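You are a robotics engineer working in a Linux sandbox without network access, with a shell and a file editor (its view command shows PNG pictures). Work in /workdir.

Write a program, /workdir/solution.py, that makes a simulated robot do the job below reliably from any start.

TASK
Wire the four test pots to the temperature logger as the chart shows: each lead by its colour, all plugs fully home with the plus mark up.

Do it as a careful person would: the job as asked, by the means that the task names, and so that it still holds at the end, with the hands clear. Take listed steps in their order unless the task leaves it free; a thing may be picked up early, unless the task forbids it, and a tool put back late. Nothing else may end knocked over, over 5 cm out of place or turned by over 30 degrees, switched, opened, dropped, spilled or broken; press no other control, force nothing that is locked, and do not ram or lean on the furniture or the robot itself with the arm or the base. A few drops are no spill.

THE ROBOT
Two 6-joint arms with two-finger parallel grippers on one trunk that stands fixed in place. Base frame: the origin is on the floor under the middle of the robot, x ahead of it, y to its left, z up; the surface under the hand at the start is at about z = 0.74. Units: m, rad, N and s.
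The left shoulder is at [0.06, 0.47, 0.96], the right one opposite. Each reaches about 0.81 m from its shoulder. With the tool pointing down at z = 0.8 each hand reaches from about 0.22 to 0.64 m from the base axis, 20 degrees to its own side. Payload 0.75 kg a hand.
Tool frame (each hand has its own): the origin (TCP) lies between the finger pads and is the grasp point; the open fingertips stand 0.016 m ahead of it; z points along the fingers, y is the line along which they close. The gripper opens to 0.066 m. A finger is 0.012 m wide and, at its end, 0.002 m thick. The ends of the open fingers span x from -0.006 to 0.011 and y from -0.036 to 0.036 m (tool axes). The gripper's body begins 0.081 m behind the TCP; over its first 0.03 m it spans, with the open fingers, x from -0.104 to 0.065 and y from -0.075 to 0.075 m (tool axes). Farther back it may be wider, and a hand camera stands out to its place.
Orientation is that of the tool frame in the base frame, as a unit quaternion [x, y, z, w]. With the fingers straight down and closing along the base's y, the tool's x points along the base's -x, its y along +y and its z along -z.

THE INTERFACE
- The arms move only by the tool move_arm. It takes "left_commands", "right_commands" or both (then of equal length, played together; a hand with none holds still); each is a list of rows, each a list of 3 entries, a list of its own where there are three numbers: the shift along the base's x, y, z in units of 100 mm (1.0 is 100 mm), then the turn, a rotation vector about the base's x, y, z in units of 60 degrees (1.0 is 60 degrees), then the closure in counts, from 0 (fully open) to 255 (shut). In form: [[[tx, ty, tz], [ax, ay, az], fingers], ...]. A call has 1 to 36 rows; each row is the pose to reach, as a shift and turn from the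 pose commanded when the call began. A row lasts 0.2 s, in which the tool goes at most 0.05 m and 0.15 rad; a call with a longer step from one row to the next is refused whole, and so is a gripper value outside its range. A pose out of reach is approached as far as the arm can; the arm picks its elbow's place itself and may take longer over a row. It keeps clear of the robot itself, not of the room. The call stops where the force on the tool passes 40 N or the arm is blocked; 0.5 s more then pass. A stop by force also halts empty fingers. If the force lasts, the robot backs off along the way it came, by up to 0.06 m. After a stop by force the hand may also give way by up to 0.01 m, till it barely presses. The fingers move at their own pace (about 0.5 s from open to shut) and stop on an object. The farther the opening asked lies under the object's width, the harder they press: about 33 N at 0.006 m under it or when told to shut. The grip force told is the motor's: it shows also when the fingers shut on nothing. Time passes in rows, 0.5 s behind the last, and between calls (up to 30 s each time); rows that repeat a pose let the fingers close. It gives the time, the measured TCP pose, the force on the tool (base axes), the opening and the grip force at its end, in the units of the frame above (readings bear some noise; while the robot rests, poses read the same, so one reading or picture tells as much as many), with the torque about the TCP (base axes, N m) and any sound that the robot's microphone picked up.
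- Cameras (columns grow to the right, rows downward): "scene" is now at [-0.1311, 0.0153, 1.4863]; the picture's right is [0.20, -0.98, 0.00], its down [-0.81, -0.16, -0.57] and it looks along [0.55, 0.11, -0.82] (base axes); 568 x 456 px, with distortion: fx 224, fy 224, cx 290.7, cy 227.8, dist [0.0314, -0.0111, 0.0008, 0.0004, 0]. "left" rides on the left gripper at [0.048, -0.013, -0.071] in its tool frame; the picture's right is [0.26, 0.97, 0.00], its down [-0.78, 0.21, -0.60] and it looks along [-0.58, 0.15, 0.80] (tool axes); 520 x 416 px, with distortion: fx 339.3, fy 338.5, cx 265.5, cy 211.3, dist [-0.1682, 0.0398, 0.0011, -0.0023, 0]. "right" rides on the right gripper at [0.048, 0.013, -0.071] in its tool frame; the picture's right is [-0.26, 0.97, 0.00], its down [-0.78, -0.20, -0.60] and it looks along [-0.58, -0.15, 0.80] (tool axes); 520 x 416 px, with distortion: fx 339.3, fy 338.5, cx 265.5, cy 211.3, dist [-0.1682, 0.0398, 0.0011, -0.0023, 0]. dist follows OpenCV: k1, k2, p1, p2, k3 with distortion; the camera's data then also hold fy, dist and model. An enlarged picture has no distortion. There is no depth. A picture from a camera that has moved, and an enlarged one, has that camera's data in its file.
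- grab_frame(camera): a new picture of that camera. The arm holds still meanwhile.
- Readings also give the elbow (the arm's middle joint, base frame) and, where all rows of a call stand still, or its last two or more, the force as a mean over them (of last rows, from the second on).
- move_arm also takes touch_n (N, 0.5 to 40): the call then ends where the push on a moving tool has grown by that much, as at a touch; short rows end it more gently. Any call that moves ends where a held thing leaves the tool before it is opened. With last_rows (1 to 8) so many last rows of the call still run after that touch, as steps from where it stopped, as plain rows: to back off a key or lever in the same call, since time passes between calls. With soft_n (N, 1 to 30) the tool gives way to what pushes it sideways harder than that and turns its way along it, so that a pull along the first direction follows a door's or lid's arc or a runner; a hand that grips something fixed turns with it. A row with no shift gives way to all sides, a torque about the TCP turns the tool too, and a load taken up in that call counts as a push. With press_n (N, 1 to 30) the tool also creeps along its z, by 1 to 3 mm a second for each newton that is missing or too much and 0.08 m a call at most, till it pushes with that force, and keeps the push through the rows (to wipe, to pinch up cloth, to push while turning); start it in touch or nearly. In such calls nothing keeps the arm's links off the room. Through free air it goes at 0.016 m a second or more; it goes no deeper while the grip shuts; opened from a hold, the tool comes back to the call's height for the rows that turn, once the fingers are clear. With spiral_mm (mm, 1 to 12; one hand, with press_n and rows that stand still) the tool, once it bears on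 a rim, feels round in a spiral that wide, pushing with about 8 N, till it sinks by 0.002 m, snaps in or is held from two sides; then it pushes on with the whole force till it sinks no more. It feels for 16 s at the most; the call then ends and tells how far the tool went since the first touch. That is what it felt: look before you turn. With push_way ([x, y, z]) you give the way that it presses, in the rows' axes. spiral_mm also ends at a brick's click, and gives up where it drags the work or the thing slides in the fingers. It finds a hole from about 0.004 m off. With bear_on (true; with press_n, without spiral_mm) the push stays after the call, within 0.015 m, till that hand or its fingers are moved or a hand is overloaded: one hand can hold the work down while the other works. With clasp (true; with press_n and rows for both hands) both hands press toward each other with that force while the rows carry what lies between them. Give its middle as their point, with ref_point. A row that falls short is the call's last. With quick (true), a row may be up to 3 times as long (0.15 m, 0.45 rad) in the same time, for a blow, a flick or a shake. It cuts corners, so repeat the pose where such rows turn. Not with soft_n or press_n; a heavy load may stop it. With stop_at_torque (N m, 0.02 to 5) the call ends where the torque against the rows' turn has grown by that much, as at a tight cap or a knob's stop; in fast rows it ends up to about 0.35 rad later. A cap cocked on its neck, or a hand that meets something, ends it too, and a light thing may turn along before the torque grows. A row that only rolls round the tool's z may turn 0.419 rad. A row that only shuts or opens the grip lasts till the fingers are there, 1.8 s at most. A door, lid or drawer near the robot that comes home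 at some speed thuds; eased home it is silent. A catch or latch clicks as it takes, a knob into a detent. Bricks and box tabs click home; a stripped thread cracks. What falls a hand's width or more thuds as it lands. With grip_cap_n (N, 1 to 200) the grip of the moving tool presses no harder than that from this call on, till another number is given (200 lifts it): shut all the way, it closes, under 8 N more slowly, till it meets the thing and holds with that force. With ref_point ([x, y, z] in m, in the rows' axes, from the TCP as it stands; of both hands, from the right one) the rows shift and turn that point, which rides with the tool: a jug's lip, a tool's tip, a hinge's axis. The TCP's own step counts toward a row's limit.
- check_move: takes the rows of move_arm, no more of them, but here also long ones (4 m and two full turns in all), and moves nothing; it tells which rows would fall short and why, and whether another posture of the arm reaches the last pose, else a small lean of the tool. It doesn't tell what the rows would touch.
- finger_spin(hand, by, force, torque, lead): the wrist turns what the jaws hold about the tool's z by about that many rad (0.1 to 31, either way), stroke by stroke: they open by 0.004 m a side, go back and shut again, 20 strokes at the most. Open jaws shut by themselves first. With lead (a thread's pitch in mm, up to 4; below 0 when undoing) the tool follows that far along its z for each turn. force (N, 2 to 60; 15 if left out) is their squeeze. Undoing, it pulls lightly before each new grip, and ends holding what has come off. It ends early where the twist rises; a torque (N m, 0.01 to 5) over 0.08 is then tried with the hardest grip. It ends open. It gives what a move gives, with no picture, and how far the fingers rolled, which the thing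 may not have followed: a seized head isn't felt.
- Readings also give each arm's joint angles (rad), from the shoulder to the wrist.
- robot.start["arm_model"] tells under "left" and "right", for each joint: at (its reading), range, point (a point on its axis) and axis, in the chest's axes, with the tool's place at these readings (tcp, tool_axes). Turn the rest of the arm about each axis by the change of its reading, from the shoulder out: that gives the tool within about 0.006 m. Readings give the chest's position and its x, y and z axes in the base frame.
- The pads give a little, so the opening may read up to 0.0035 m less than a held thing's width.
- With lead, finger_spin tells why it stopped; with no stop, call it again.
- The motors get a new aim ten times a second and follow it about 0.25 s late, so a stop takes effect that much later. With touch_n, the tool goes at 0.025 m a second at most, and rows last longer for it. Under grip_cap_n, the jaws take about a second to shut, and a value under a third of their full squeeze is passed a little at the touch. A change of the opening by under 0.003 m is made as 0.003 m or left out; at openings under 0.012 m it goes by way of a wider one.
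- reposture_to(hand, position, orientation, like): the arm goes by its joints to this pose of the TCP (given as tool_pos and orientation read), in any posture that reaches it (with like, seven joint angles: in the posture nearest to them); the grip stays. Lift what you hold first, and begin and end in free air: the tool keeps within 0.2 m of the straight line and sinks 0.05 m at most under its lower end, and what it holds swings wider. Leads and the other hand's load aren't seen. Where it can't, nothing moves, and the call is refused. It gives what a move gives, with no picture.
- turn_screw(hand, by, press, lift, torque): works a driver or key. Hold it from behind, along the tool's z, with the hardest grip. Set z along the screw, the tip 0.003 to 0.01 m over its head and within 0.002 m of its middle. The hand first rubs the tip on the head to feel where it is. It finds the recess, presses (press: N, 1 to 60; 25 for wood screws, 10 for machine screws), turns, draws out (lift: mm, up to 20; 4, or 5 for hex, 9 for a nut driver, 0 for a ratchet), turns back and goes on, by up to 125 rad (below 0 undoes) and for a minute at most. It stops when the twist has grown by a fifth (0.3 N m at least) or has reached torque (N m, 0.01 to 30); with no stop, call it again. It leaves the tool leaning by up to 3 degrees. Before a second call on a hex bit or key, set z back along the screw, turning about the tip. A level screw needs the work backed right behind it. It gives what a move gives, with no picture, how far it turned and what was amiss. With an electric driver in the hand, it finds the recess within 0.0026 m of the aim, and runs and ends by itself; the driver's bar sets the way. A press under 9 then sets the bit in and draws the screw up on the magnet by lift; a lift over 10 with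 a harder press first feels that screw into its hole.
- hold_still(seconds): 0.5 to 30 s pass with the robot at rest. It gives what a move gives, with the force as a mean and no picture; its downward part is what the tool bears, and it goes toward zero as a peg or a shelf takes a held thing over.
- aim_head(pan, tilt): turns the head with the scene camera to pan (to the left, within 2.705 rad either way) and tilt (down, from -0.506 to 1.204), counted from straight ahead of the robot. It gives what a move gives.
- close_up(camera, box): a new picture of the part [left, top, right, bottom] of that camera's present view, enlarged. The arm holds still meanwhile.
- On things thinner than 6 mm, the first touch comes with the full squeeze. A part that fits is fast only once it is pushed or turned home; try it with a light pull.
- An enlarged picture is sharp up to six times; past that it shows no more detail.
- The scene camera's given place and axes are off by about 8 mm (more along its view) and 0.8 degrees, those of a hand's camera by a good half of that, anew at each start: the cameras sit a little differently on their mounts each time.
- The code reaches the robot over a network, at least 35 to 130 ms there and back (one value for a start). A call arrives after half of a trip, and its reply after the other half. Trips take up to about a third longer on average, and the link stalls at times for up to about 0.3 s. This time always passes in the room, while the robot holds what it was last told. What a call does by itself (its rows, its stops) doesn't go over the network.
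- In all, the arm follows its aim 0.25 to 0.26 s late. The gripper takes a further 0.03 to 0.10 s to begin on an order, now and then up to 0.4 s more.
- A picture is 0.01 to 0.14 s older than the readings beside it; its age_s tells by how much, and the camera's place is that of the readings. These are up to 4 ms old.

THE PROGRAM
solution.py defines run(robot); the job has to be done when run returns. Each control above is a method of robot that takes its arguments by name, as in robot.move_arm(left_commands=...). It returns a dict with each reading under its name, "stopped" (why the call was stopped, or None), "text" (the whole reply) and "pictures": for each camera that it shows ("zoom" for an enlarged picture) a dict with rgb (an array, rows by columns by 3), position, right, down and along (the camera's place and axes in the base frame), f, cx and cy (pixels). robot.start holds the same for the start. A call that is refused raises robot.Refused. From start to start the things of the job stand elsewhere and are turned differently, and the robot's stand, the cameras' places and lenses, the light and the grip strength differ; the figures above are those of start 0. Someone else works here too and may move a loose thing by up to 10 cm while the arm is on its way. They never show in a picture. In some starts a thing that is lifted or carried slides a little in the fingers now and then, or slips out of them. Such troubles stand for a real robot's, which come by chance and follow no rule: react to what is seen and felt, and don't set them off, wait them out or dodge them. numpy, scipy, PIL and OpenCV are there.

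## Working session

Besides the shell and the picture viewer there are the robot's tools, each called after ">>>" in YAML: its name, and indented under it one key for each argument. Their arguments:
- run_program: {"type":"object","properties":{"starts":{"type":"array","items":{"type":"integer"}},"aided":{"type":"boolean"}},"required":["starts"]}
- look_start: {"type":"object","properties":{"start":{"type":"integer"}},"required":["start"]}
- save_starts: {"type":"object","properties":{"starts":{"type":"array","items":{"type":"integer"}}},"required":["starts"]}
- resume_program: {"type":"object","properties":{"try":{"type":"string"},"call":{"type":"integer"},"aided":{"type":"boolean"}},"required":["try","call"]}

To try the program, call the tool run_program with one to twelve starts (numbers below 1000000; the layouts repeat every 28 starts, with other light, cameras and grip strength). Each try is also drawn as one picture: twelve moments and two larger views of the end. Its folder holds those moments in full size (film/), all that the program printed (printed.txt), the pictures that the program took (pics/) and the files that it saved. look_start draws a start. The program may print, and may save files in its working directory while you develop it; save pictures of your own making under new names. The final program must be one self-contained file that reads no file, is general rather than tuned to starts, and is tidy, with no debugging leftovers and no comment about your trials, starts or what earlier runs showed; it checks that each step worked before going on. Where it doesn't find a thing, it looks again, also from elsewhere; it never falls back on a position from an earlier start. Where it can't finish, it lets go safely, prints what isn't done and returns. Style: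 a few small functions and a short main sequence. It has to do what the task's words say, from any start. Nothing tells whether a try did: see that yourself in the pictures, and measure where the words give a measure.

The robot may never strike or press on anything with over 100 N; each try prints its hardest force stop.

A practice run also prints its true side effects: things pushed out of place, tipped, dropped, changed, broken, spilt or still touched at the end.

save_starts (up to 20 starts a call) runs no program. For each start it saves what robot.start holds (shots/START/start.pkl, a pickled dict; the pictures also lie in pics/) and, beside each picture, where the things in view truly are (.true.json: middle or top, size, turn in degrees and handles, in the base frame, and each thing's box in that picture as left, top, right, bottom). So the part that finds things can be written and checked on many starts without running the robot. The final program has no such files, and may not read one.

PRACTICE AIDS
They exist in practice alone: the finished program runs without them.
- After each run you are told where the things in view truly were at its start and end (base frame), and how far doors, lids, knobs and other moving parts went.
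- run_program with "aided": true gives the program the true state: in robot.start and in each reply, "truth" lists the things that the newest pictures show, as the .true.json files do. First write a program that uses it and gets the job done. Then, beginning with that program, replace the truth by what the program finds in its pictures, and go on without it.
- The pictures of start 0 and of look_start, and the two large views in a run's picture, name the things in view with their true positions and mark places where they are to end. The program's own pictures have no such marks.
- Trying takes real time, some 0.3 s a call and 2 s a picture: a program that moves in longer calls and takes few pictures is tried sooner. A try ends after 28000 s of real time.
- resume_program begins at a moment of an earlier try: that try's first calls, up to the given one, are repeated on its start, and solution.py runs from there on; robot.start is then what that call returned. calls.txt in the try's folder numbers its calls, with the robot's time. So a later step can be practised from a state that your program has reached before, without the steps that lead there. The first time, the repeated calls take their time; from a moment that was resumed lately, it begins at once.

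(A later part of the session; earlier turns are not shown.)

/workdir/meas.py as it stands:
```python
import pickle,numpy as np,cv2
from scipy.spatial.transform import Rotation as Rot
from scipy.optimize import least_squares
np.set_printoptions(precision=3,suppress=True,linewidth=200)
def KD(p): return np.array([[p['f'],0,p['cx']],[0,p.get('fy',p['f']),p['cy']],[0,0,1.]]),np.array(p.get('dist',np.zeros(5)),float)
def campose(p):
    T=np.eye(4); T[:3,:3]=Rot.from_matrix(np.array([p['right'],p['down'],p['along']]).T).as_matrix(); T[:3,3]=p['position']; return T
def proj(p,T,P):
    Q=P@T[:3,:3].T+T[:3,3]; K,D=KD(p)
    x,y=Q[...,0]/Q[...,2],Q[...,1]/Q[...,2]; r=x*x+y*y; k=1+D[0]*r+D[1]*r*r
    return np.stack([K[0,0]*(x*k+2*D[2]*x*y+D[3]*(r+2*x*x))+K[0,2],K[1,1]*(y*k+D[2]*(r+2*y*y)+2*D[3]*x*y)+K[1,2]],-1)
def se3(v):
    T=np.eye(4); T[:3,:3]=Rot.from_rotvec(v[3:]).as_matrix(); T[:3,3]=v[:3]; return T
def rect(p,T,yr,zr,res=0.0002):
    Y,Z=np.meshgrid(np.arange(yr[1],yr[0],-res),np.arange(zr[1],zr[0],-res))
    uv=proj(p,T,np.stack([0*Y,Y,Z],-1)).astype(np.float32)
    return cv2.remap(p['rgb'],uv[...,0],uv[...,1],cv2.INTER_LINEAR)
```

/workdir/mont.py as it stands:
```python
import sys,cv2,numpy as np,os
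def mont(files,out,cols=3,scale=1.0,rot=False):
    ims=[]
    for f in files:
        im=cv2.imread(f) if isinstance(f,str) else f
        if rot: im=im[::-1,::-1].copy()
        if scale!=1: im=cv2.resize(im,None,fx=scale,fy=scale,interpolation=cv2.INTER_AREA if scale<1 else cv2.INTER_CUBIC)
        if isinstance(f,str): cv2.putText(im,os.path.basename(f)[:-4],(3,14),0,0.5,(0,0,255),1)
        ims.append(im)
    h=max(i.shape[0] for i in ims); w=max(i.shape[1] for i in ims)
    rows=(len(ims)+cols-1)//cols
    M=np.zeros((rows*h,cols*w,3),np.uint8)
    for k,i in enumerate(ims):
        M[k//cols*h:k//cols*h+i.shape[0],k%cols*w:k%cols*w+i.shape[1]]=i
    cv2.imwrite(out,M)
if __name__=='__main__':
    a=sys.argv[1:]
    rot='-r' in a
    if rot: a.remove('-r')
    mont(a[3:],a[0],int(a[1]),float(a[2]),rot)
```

View /workdir/v/a.png

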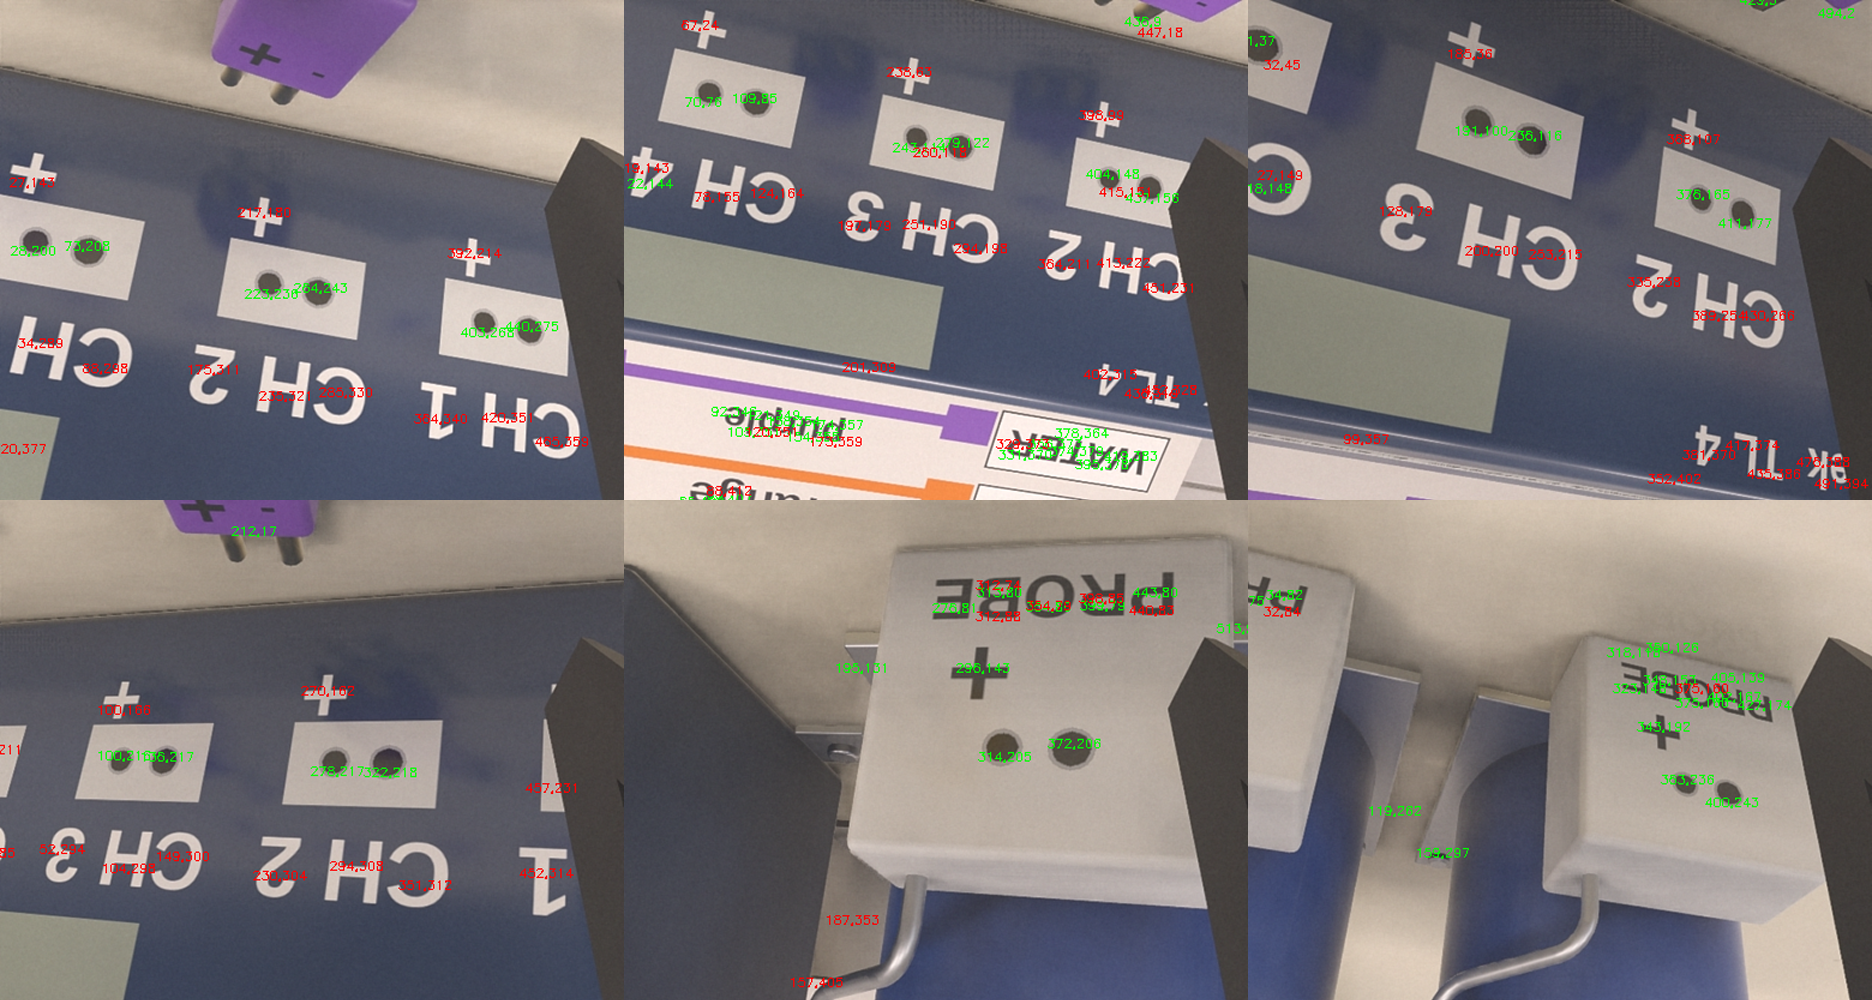

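```bash
cd /workdir; cat > ba.py <<'EOF'
from meas import *
log=pickle.load(open('runs/006_start0/log.pkl','rb'))
pics=[e for e in log if e['kind']=='pic']
def cents(p):
    g=cv2.resize(p['rgb'][...,0],None,fx=3,fy=3,interpolation=cv2.INTER_CUBIC)
    t,m=cv2.threshold(g,0,255,cv2.THRESH_OTSU); out=[]
    for pol in (0,1):
        n,lab,st,ce=cv2.connectedComponentsWithStats(m if pol else 255-m)
        out+=[((ce[k]+.5)/3-.5) for k in range(1,n) if 500<st[k,4]<9*2000]
    return np.array(out)
names=['L','Rr','plus','C','H']
obs={6:{2:[(264,243),(223,236),(217,180),(285,330),(235,321)],1:[(440,275),(403,268),(392,214),(465,359),(420,351)],3:[(73,208),(28,200),(27,143),(88,298),(34,289)]},
8:{4:[(109,85),(70,76),(67,24),(124,164),(78,155)],3:[(279,122),(243,114),(238,63),(294,198),(251,190)],2:[(437,156),(404,148),(398,99),(451,231),(413,222)]},
10:{3:[(236,116),(191,100),(185,36),(253,215),(200,200)],2:[(411,177),(376,165),(368,107),(430,266),(389,254)]},
12:{3:[(136,217),(100,216),(100,166),(149,300),(104,298)],2:[(322,218),(278,217),(270,162),(351,312),(294,308)]}}
D=[]
for i,o in obs.items():
    c=cents(pics[i]['pic'])
    for ch,l in o.items():
        for k,uv in enumerate(l):
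            d=np.linalg.norm(c-uv,axis=1)
            if d.min()<4: D.append((i,ch,k,c[d.argmin()]))
            else: print('miss',i,ch,k)
views=list(obs)
S=0.05
T0={i:np.linalg.inv(campose(pics[i]['pic']))@se3(np.array([0.535,0.075,0.785,0,0,0])) for i in views}
def model(x):
    return np.array([[0,x[0]/2,0],[0,-x[0]/2,0],[0,x[1],x[2]],[0,x[3],x[4]],[0,x[5],x[6]]])
def res(x):
    M=model(x); r=[]
    for i,ch,k,uv in D:
        T=T0[i]@se3(x[7+6*views.index(i):][:6])
        r.append(proj(pics[i]['pic'],T,M[k]+[0,(2.5-ch)*S,0])-uv)
    return np.concatenate(r)
x=np.r_[0.011,-0.009,-0.016,0.013,0.02,0.002,0.02,np.zeros(24)]
s=least_squares(res,x,x_scale=0.01)
print('rms',np.sqrt(np.mean(s.fun**2)),s.x[:7]*1000)
ims=[]
for j,i in enumerate(views):
    v=s.x[7+6*j:][:6]; print(i,v[:3]*1000,np.degrees(v[3:]))
    T=T0[i]@se3(v)
    ims.append(rect(pics[i-1]['pic'],T,(-0.11,0.11),(-0.05,0.06),0.00025)[...,::-1].copy())
    for y in range(0,880,40): cv2.line(ims[-1],(y,0),(y,440),(0,0,255),1) if y%200==40 else None
    for y in range(0,440,40): cv2.line(ims[-1],(0,y),(880,y),(0,0,255),1)
from mont import mont
mont(ims,'v/a.png',2,1)
EOF
python3 ba.py
```

```text
rms 0.3012939751670299 [ 11.02   -9.588 -14.878  13.923  21.8     1.028  21.773]
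6 [-15.29    2.716  -4.988] [-0.556  1.238  0.492]
8 [-15.459   3.247  -8.076] [-0.432  2.216  0.26 ]
10 [-13.852  -1.05   -5.66 ] [-0.633  1.375  0.282]
12 [-16.58    8.397  -3.331] [-0.527  1.128  0.603]
```

View /workdir/v/a.png

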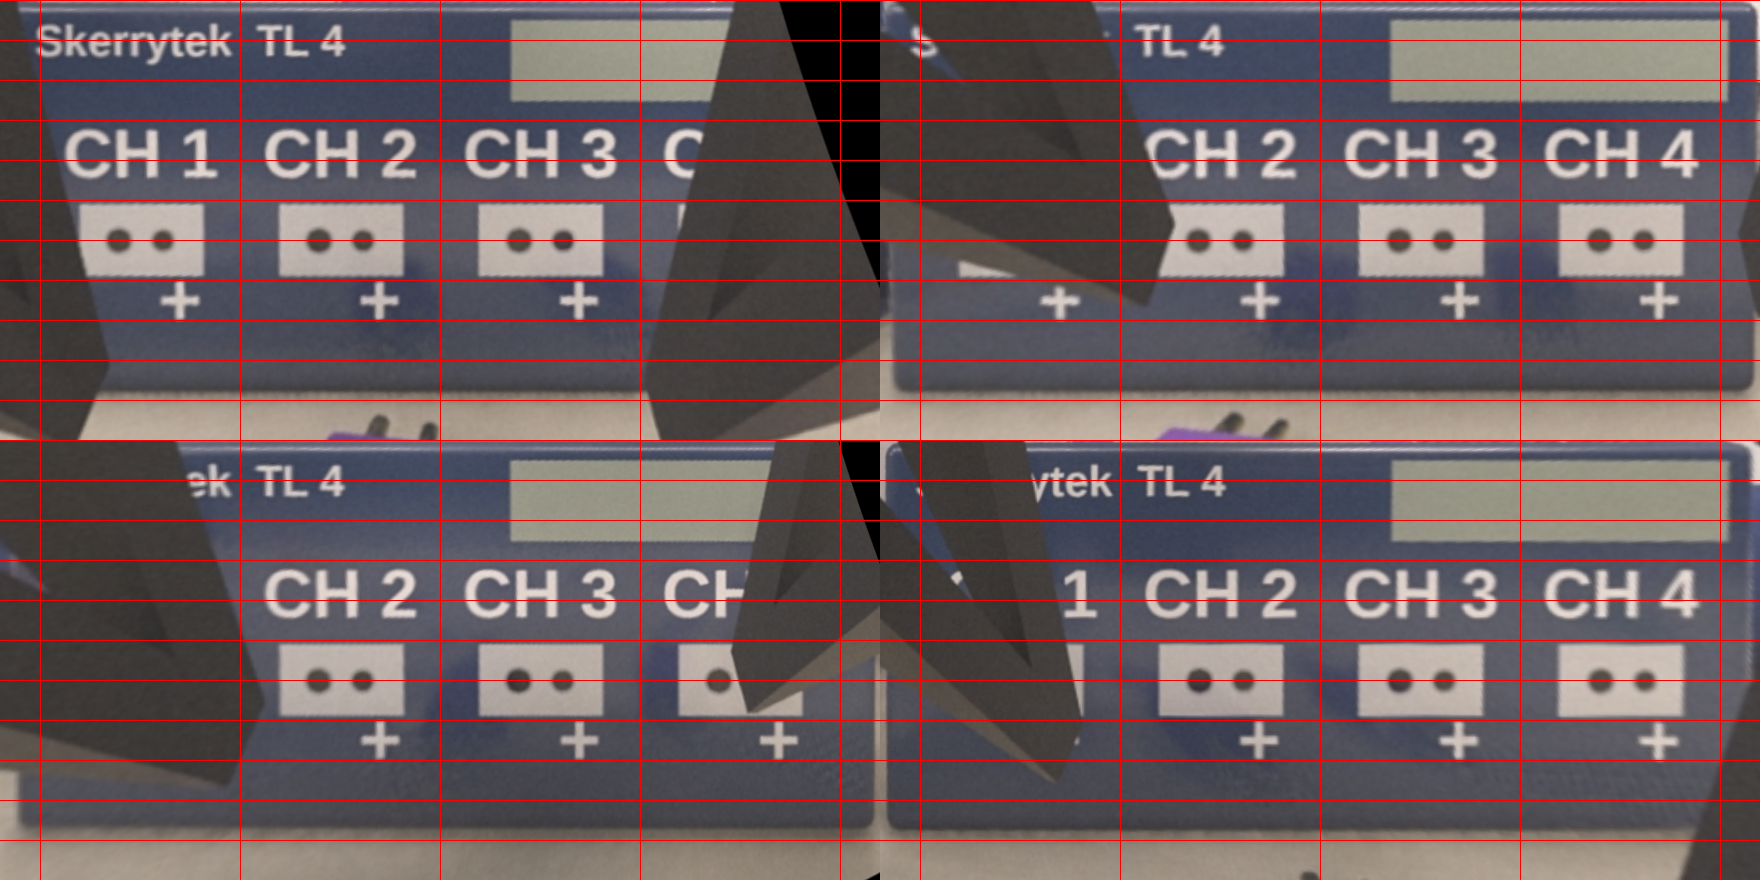

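```bash
cd /workdir; cat > ba2.py <<'EOF'
from meas import *
from mont import mont
log=pickle.load(open('runs/006_start0/log.pkl','rb'))
pics=[e for e in log if e['kind']=='pic']
ims=[]
for i in (1,2,3):
    p=pics[i]['pic']
    T=np.linalg.inv(campose(p))@se3(np.array([0.525,0.075,0.7775,0,0,0]))
    im=rect(p,T,(-0.38,0.38),(-0.05,0.19),0.0004)[...,::-1].copy()
    ims.append(im)
im=np.max(ims,0)
for y in range(0,1900,25): cv2.line(im,(y,470),(y,480 if y%125!=75 else 600),(0,0,255),1)
cv2.imwrite('v/a.png',im)
for i in (22,24,26,28,30):
    p=pics[i]['pic']; g=cv2.resize(p['rgb'][...,0],None,fx=3,fy=3,interpolation=cv2.INTER_CUBIC)
    m=(g<0.65*cv2.morphologyEx(g,cv2.MORPH_CLOSE,np.ones((121,121)))).astype(np.uint8)
    n,lab,st,ce=cv2.connectedComponentsWithStats(m)
    print(i,[(np.round((ce[k]+.5)/3-.5,2).tolist(),int(st[k,4]//9)) for k in range(1,n) if 600<st[k,4]<9*1500])
EOF
python3 ba2.py
```

```text
22 [([326.56, 4.87], 202), ([361.11, 8.9], 358), ([222.24, 28.99], 775), ([7.54, 75.6], 221), ([238.09, 93.6], 470), ([506.32, 104.23], 770), ([292.59, 105.87], 617), ([116.19, 216.48], 233), ([151.81, 213.73], 147), ([64.32, 259.33], 499), ([349.99, 257.57], 72), ([34.82, 265.3], 75), ([39.63, 275.81], 496), ([11.23, 306.0], 74), ([330.79, 393.21], 559), ([72.28, 407.47], 146), ([101.61, 409.83], 208), ([130.37, 411.21], 98), ([161.1, 413.13], 258)]
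24 [([8.38, 61.94], 195), ([443.03, 80.82], 648), ([400.14, 80.21], 741), ([354.62, 80.08], 667), ([313.13, 80.97], 728), ([276.29, 82.0], 572), ([489.19, 120.89], 172), ([295.9, 143.76], 768), ([456.76, 179.19], 123), ([372.57, 206.94], 727), ([314.65, 205.69], 495), ([184.89, 202.93], 374), ([206.48, 372.37], 1231), ([221.78, 409.64], 281)]
26 [([94.06, 31.65], 510), ([145.04, 58.23], 599), ([279.67, 82.68], 151), ([429.41, 115.6], 170), ([444.42, 125.56], 197), ([489.18, 126.91], 408), ([459.66, 135.28], 143), ([6.26, 156.93], 78), ([438.31, 167.32], 203), ([456.76, 179.32], 126), ([128.42, 211.69], 161), ([447.81, 215.84], 122), ([345.93, 290.6], 551), ([375.0, 306.51], 1010), ([96.34, 350.8], 501), ([10.42, 393.11], 764), ([48.07, 392.43], 629), ([77.53, 392.97], 261), ([376.29, 383.2], 164), ([291.59, 403.89], 623), ([330.72, 409.82], 134), ([509.85, 411.14], 204), ([351.02, 411.92], 89)]
28 [([9.24, 75.74], 214), ([34.67, 83.05], 334), ([491.38, 126.4], 504), ([323.67, 148.37], 252), ([348.45, 154.03], 297), ([374.9, 160.32], 249), ([402.76, 167.6], 251), ([427.6, 174.45], 206), ([456.69, 179.36], 123), ([343.62, 192.97], 329), ([363.77, 236.44], 204), ([400.15, 243.71], 268), ([268.79, 345.42], 494), ([305.96, 337.43], 141), ([175.58, 394.1], 590), ([196.3, 409.06], 697), ([509.8, 410.94], 212)]
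30 [([179.09, 13.98], 732), ([323.89, 3.98], 166), ([194.41, 78.93], 497), ([250.08, 93.66], 636), ([491.74, 126.51], 535), ([456.77, 179.6], 130), ([61.37, 203.35], 248), ([101.18, 200.65], 167), ([16.78, 244.46], 514), ([280.62, 388.7], 527), ([92.71, 398.3], 633), ([130.68, 402.85], 743), ([169.35, 403.53], 424), ([202.58, 406.0], 348), ([241.91, 408.28], 568), ([509.82, 411.09], 205)]
```

View /workdir/v/a.png

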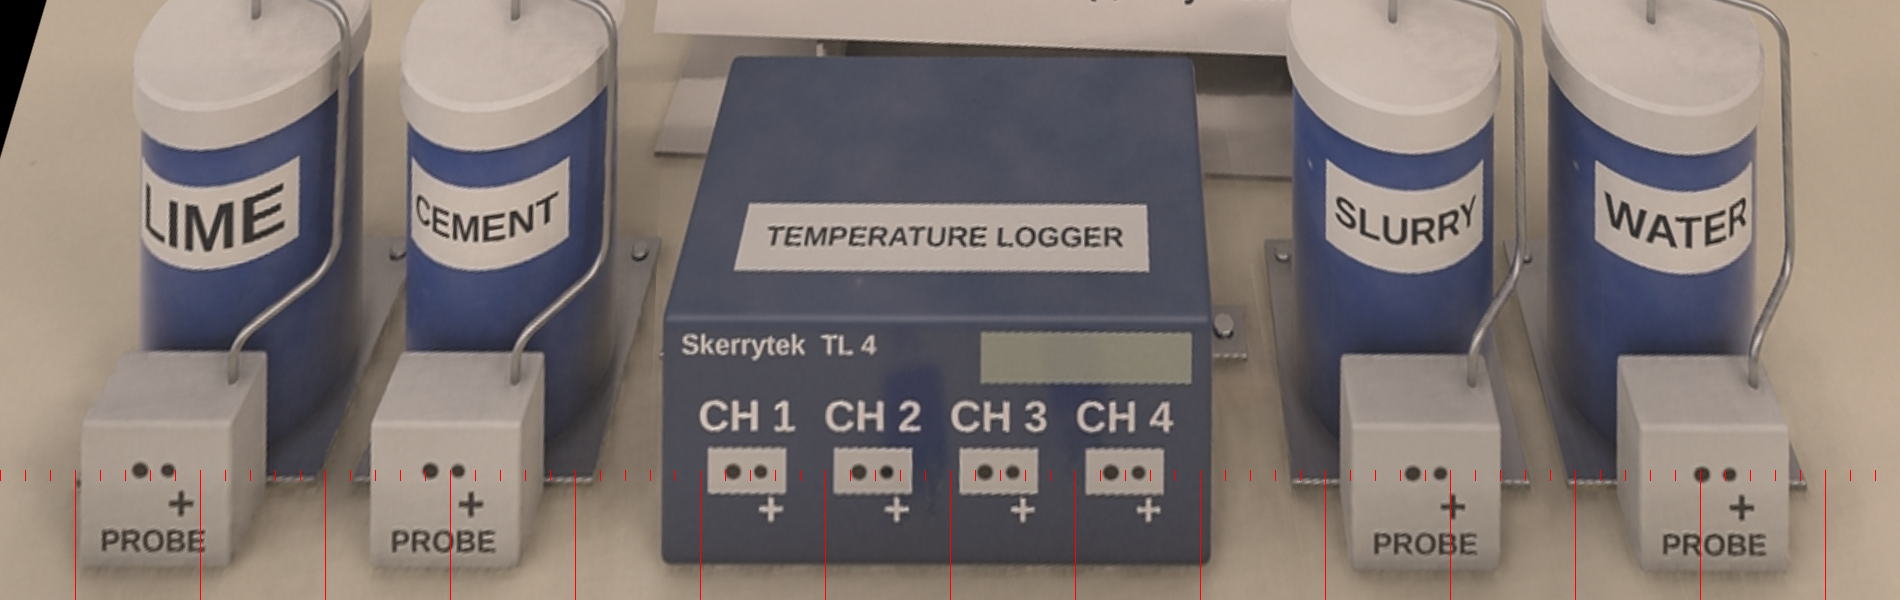

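```bash
cd /workdir; cat > pfit.py <<'EOF'
from meas import *
from mont import mont
import itertools
from scipy import ndimage
log=pickle.load(open('runs/006_start0/log.pkl','rb'))
pics=[e for e in log if e['kind']=='pic']
log5=pickle.load(open('runs/005_start0/log.pkl','rb'))
pics5=[e for e in log5 if e['kind']=='pic']
def hull_pts(L,W,H,r):
    d=np.array([v for v in itertools.product((0,.5,1),repeat=3) if max(v)==1],float); d/=np.linalg.norm(d,axis=1)[:,None]
    return np.vstack([(np.array([L/2-r,W/2-r,H/2-r])+r*d)*s for s in itertools.product((1,-1),repeat=3)])-[L/2,0,0]
def sdist(uv,pts):
    h=uv[cv2.convexHull(uv.astype(np.float32),returnPoints=False)[:,0]]
    e=np.roll(h,-1,0)-h; n=np.c_[e[:,1],-e[:,0]]/np.linalg.norm(e,axis=1)[:,None]
    return (pts@n.T-(h*n).sum(1)).max(1)
def seg(p,col,near):
    f=cv2.resize(p['rgb'],None,fx=2,fy=2,interpolation=cv2.INTER_CUBIC).astype(np.float32)
    s=f[...,2]-f[...,1] if col=='p' else f[...,1]-f[...,2]-0.12*f[...,1]
    s=cv2.GaussianBlur(s,(0,0),1)
    m=(s>(25 if col=='p' else 30)).astype(np.uint8)
    n,lab,st,ce=cv2.connectedComponentsWithStats(m)
    k=min((k for k in range(1,n) if st[k,4]>8000),key=lambda k:np.linalg.norm(ce[k]/2-near))
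    m=(lab==k).astype(np.uint8)
    c=max(cv2.findContours(m,cv2.RETR_EXTERNAL,cv2.CHAIN_APPROX_NONE)[0],key=len)[::6,0]
    ok=(c.min(1)>3)&(c[:,0]<m.shape[1]-4)&(c[:,1]<m.shape[0]-4)
    holes=ndimage.binary_fill_holes(m)&(m==0)
    n,lab,st,ce=cv2.connectedComponentsWithStats(holes.astype(np.uint8))
    o=np.argsort(-st[1:,4])[:2]+1
    return (c[ok]+.5)/2-.5,(ce[o]+.5)/2-.5
V=[]
Tp=se3(np.r_[0.476+0.016,0.091,0.7463,0,0,np.radians(-12)])
for i in (14,16,18,20):
    p=pics[i]['pic']; T=np.linalg.inv(campose(p))@Tp
    V.append((p,T,*seg(p,'p',proj(p,T,np.array([-0.016,0,0])))))
for e in pics5:
    if e['box']==[130,60,390,268]:
        p=e['pic']; r=e['rep']; T=np.eye(4); T[:3,:3]=Rot.from_quat(r['left_orientation']).as_matrix(); T[:3,3]=r['left_tool_pos']
        T=np.linalg.inv(campose(p))@T@se3(np.r_[0,0,0,0,np.radians(-145),0])@se3(np.r_[0.025,0,-0.013,0,0,0])
        V.append((p,T,*seg(p,'y',proj(p,T,np.array([-0.016,0,0])))))
V=V[:5]+V[6:]
def res(x,W=0.0254):
    P=hull_pts(x[0],W,x[1],x[2]); M=np.array([[x[3],x[4],x[1]/2],[x[5],x[6],x[1]/2]]); r=[]
    for j,(p,T,c,m) in enumerate(V):
        T=T@se3(x[7+6*j:][:6])
        r+=[sdist(proj(p,T,P),c),3*(proj(p,T,M)-m).ravel()]
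    return np.concatenate(r)
x=np.r_[0.033,0.0127,0.0015,-0.008,-0.006,-0.008,0.006,np.zeros(6*len(V))]
for j in range(len(V)):
    def f(v):
        y=x.copy(); y[7+6*j:][:6]=v; p,T,c,m=V[j]; T=T@se3(v)
        return np.r_[sdist(proj(p,T,hull_pts(x[0],.0254,x[1],x[2])),c),3*(proj(p,T,np.array([[x[3],x[4],x[1]/2],[x[5],x[6],x[1]/2]]))-m).ravel(),v[3:]*100]
    x[7+6*j:][:6]=least_squares(f,np.zeros(6),x_scale=0.01,loss='soft_l1').x
s=least_squares(res,x,x_scale=0.01,loss='cauchy',f_scale=0.7); x=s.x
print(x[:7]*1000,np.median(abs(s.fun)))
ims=[]
for j,(p,T,c,m) in enumerate(V):
    v=x[7+6*j:][:6]; print(v[:3]*1000,np.degrees(v[3:])); T=T@se3(v)
    im=cv2.resize(p['rgb'][...,::-1],None,fx=2,fy=2,interpolation=cv2.INTER_CUBIC)
    def poly(P,col=(0,0,255)): cv2.polylines(im,[cv2.convexHull(((proj(p,T,P)*2+.5)*8).astype(np.int32))],True,col,1,cv2.LINE_AA,3)
    poly(hull_pts(x[0],.0254,x[1],x[2]))
    a=np.linspace(0,6.283,24)
    ring=lambda X,y,r: np.c_[X+0*a,y+r*np.cos(a),r*np.sin(a)]
    for y,r in ((0.00555,0.0024),(-0.00555,0.002)): poly(np.vstack([ring(0,y,r),ring(0.0135,y,r),ring(0.015,y,r*.5)]),(0,255,0))
    poly(np.vstack([ring(-x[0],0,0.0036),ring(-x[0]-0.012,0,0.0026)]),(0,255,0))
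    ims.append(im)
mont(ims,'v/a.png',3,0.62,True)
EOF
python3 pfit.py
```

```text
[34.54  12.811  1.974 -8.749 -5.283 -8.55   6.008] 0.23032074999038343
[-6.656 -3.005  0.067] [-0.698  1.2    1.025]
[-5.935  9.052  2.24 ] [0.137 0.026 1.479]
[-6.705  5.265  4.684] [-0.382  0.592  0.861]
[-3.305  9.245  4.82 ] [-0.183  0.341  0.966]
[-9.032 -5.109  1.553] [-0.181 -0.218  1.386]
[-8.593 -5.943  1.279] [-0.102 -0.374  1.416]
```

View /workdir/v/a.png

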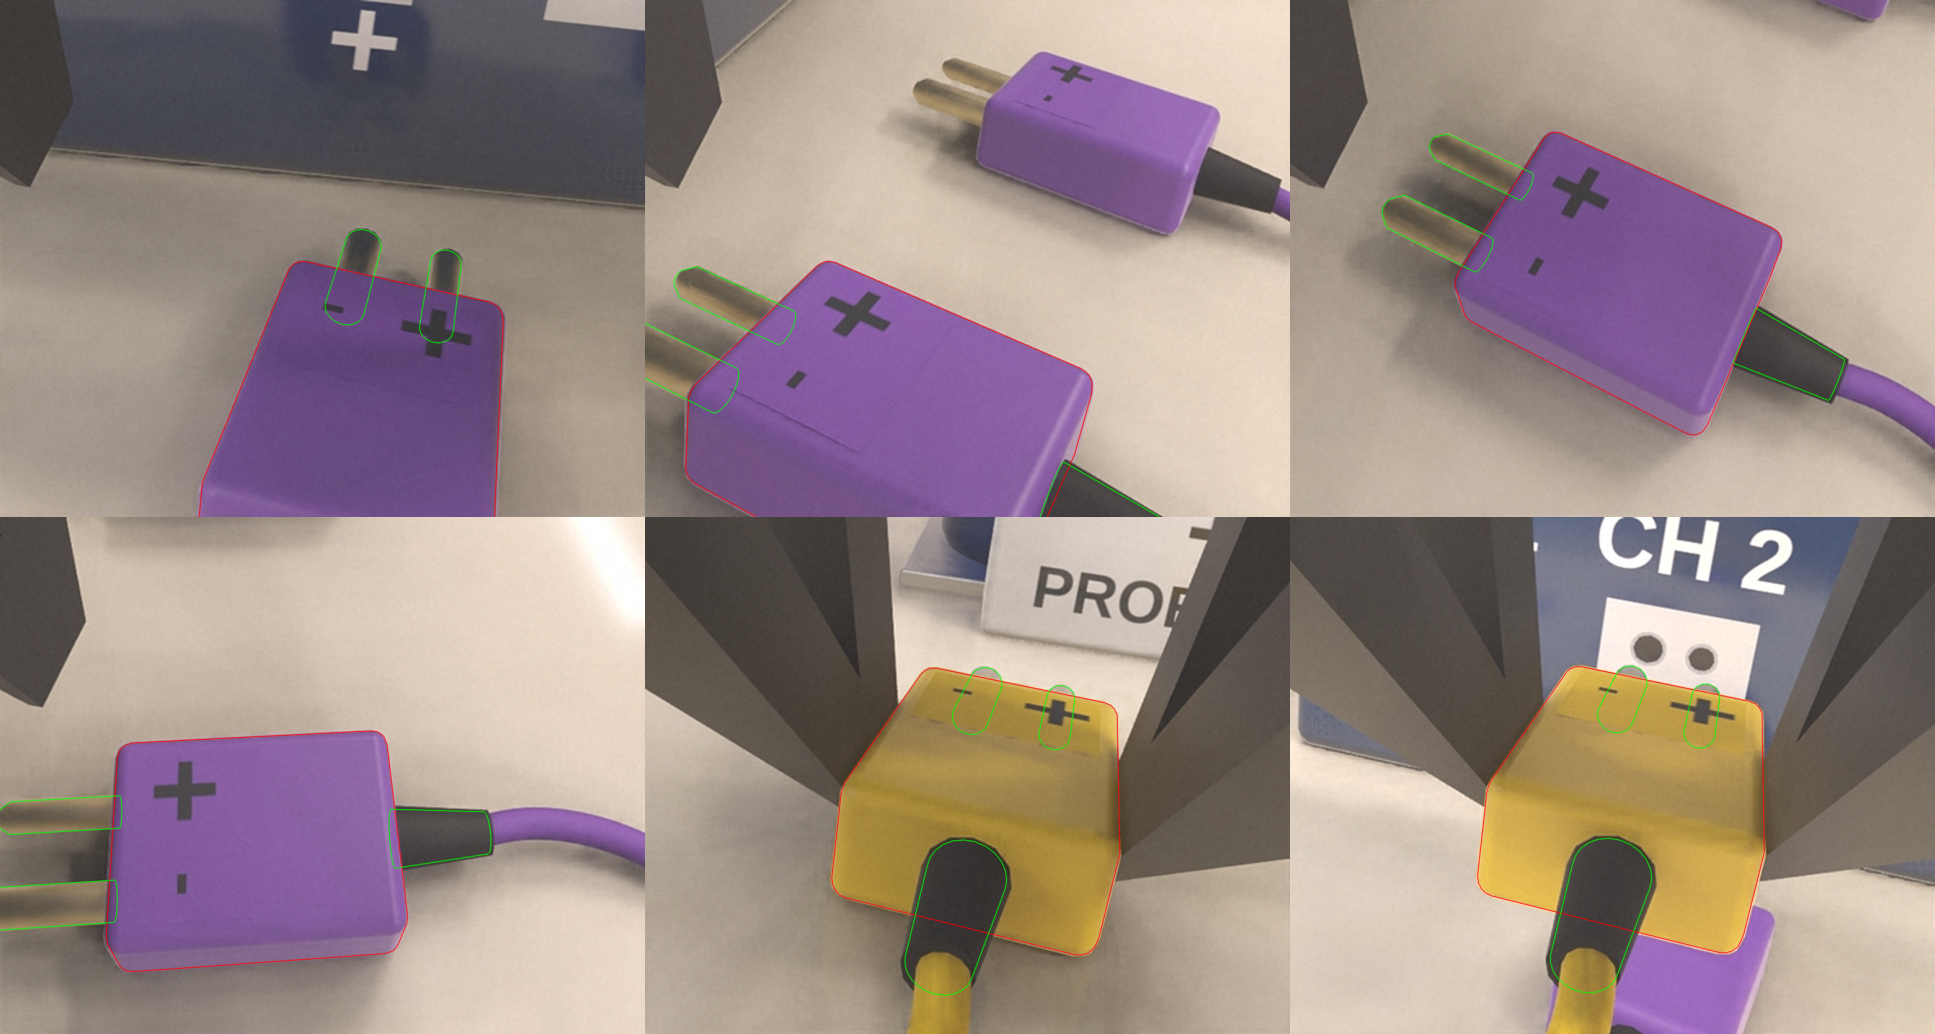

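```bash
cd /workdir; cat > tips.py <<'EOF'
from meas import *
from mont import mont
ims=[]
for s in (0,3,4,7,12,13):
    st=pickle.load(open(f'shots/{s}/start.pkl','rb'))
    for h in ('left','right'):
        p=st['pictures'][h]
        T=np.eye(4); T[:3,:3]=Rot.from_quat(st[h+'_orientation']).as_matrix(); T[:3,3]=st[h+'_tool_pos']
        T=np.linalg.inv(campose(p))@T
        if s in (0,3): print(np.linalg.inv(T))
        X,Y=np.meshgrid(np.arange(-0.035,0.03,0.0002),np.arange(0.06,-0.06,-0.0002),indexing='ij')
        uv=proj(p,T,np.stack([X,Y,0*X+0.016],-1)).astype(np.float32)
        im=cv2.remap(p['rgb'],uv[...,0],uv[...,1],cv2.INTER_CUBIC)[...,::-1].copy()
        for y in (0.033,-0.033):
            for x in (-0.006,0,0.006,0.011): cv2.circle(im,(int((0.06-y)/0.0002),int((x+0.035)/0.0002)),2,(0,0,255),-1)
        ims.append(im)
mont(ims,'v/a.png',4,0.8)
EOF
python3 tips.py
```

```text
[[ 0.254 -0.775 -0.578  0.047]
 [ 0.967  0.205  0.151 -0.012]
 [ 0.001 -0.597  0.802 -0.07 ]
 [ 0.     0.     0.     1.   ]]
[[-0.256 -0.774 -0.579  0.049]
 [ 0.967 -0.205 -0.154  0.012]
 [ 0.001 -0.599  0.801 -0.07 ]
 [ 0.     0.     0.     1.   ]]
[[ 0.258 -0.776 -0.575  0.048]
 [ 0.966  0.206  0.154 -0.014]
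 [-0.001 -0.596  0.803 -0.07 ]
 [ 0.     0.     0.     1.   ]]
[[-0.256 -0.777 -0.576  0.048]
 [ 0.967 -0.205 -0.153  0.013]
 [ 0.001 -0.596  0.803 -0.071]
 [ 0.     0.     0.     1.   ]]
```

View /workdir/v/a.png

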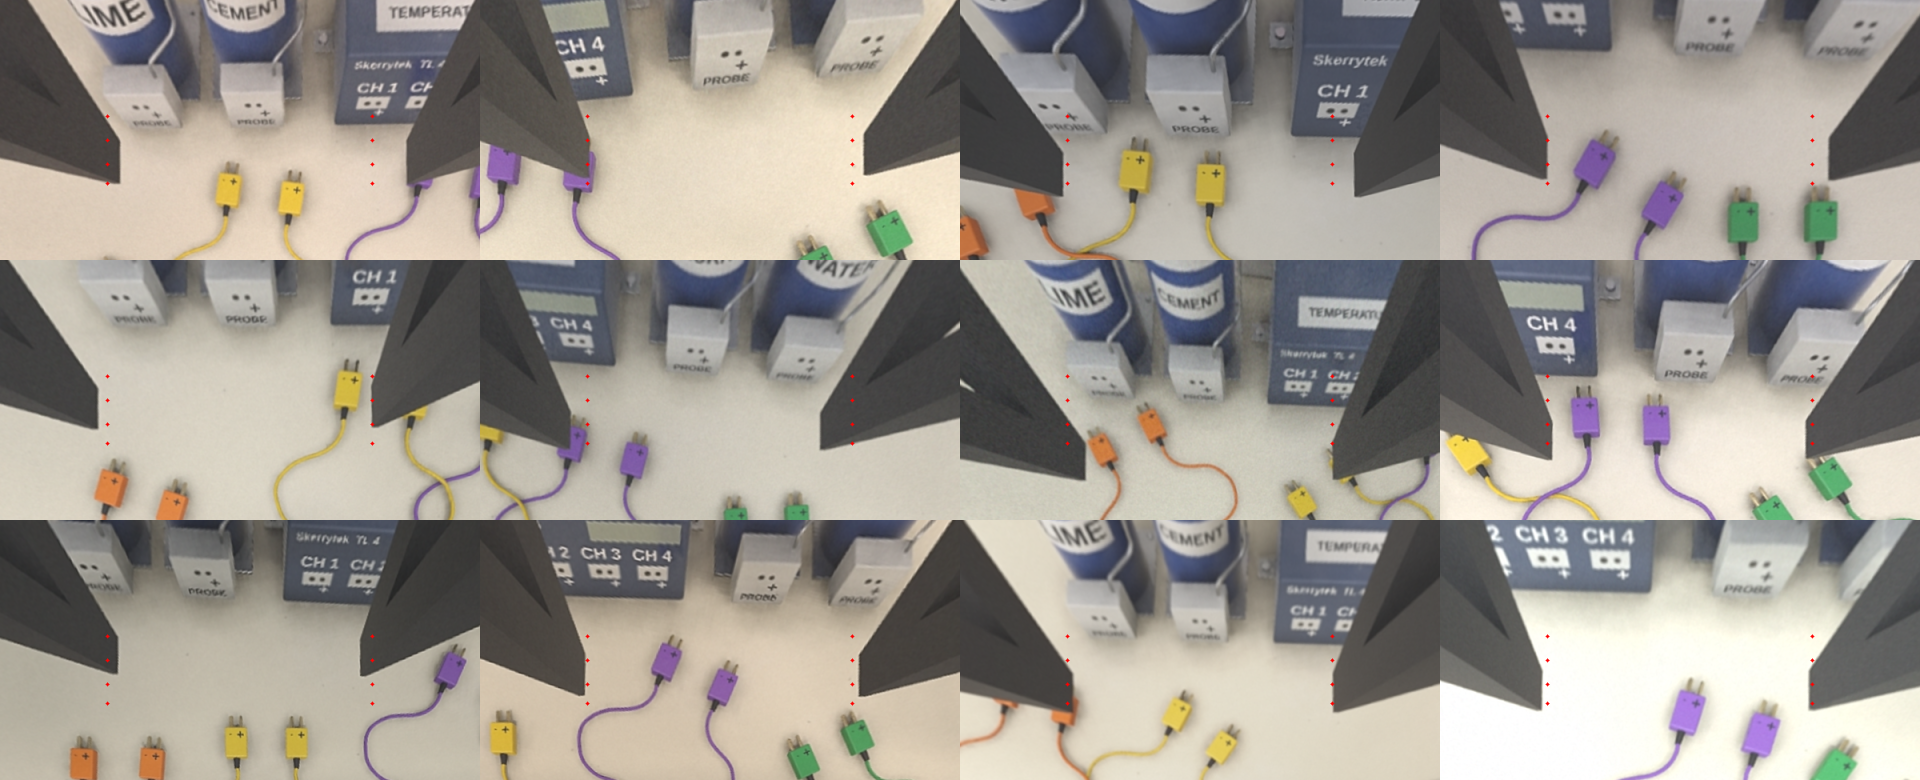

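```bash
cd /workdir; cat > col.py <<'EOF'
import json,pickle,numpy as np,cv2
from collections import defaultdict
D=defaultdict(list)
for i in range(30):
    st=pickle.load(open(f'shots/{i}/start.pkl','rb'))
    for c in ('left','right','scene'):
        rgb=st['pictures'][c]['rgb']; hsv=cv2.cvtColor(rgb.astype(np.float32)/255,cv2.COLOR_RGB2HSV)
        for x in json.load(open(f'shots/{i}/pics/000_{c}.true.json'))['things']:
            if 'plug' not in x['name']: continue
            l,t,r,b=x['box']
            if min(l,t)<10 or r>500 or b>400: continue
            pa=hsv[t:b,l:r].reshape(-1,3); k=pa[:,1]>0.8*np.percentile(pa[:,1],90)
            if np.percentile(pa[:,1],70)<0.3: continue
            D[x['name'],c=='scene'].append(np.median(pa[k],0))
            pa=hsv[t-8:b+8,l-8:r+8].reshape(-1,3); k=(pa[:,2]>0.9*np.percentile(pa[:,2],80))&(pa[:,1]<0.3)
            if k.sum()>10: D['table',c=='scene'].append(np.median(pa[k],0))
np.set_printoptions(precision=2,suppress=True,linewidth=200)
for k,v in sorted(D.items()): print(k,len(v),*np.percentile(v,[0,3,50,97,100],axis=0).T)
EOF
python3 col.py
```

```text
Traceback (most recent call last):
  File "/workdir/col.py", line 10, in <module>
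    l,t,r,b=x['box']
            ~^^^^^^^
KeyError: 'box'
```

```bash
cd /workdir; sed -i "s/if 'plug' not in x\['name'\]: continue/if 'plug' not in x['name'] or 'box' not in x: continue/" col.py; python3 col.py
```

```text
('green plug', False) 52 [128.03 129.   133.83 141.17 142.14] [0.43 0.45 0.47 0.51 0.51] [0.47 0.49 0.59 0.75 0.79]
('green plug', True) 55 [117.5  118.64 131.08 138.78 140.87] [0.38 0.38 0.44 0.48 0.49] [0.33 0.42 0.56 0.63 0.64]
('orange plug', False) 53 [20.79 22.31 23.44 25.35 25.79] [0.49 0.62 0.68 0.7  0.7 ] [0.68 0.69 0.79 0.9  0.9 ]
('orange plug', True) 60 [21.29 21.74 23.69 25.87 27.23] [0.59 0.6  0.64 0.68 0.68] [0.43 0.6  0.78 0.89 0.93]
('purple plug', False) 76 [261.22 261.46 271.13 279.4  280.56] [0.4  0.41 0.43 0.47 0.5 ] [0.52 0.55 0.63 0.78 0.9 ]
('purple plug', True) 53 [260.66 262.64 271.94 280.53 282.94] [0.38 0.39 0.41 0.45 0.46] [0.34 0.46 0.6  0.69 0.69]
('table', False) 245 [ 27.69  29.24  40.54 111.7  282.86] [0.02 0.03 0.13 0.19 0.2 ] [0.6  0.64 0.77 0.92 1.  ]
('table', True) 228 [30.   31.65 41.68 88.04 93.75] [0.03 0.04 0.13 0.2  0.21] [0.44 0.47 0.78 0.89 0.94]
('yellow plug', False) 64 [43.55 44.96 48.09 51.47 53.23] [0.57 0.61 0.68 0.7  0.71] [0.64 0.69 0.82 0.9  0.97]
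('yellow plug', True) 60 [43.33 44.23 47.99 51.83 54.57] [0.57 0.57 0.63 0.67 0.67] [0.45 0.64 0.81 0.91 0.92]
```

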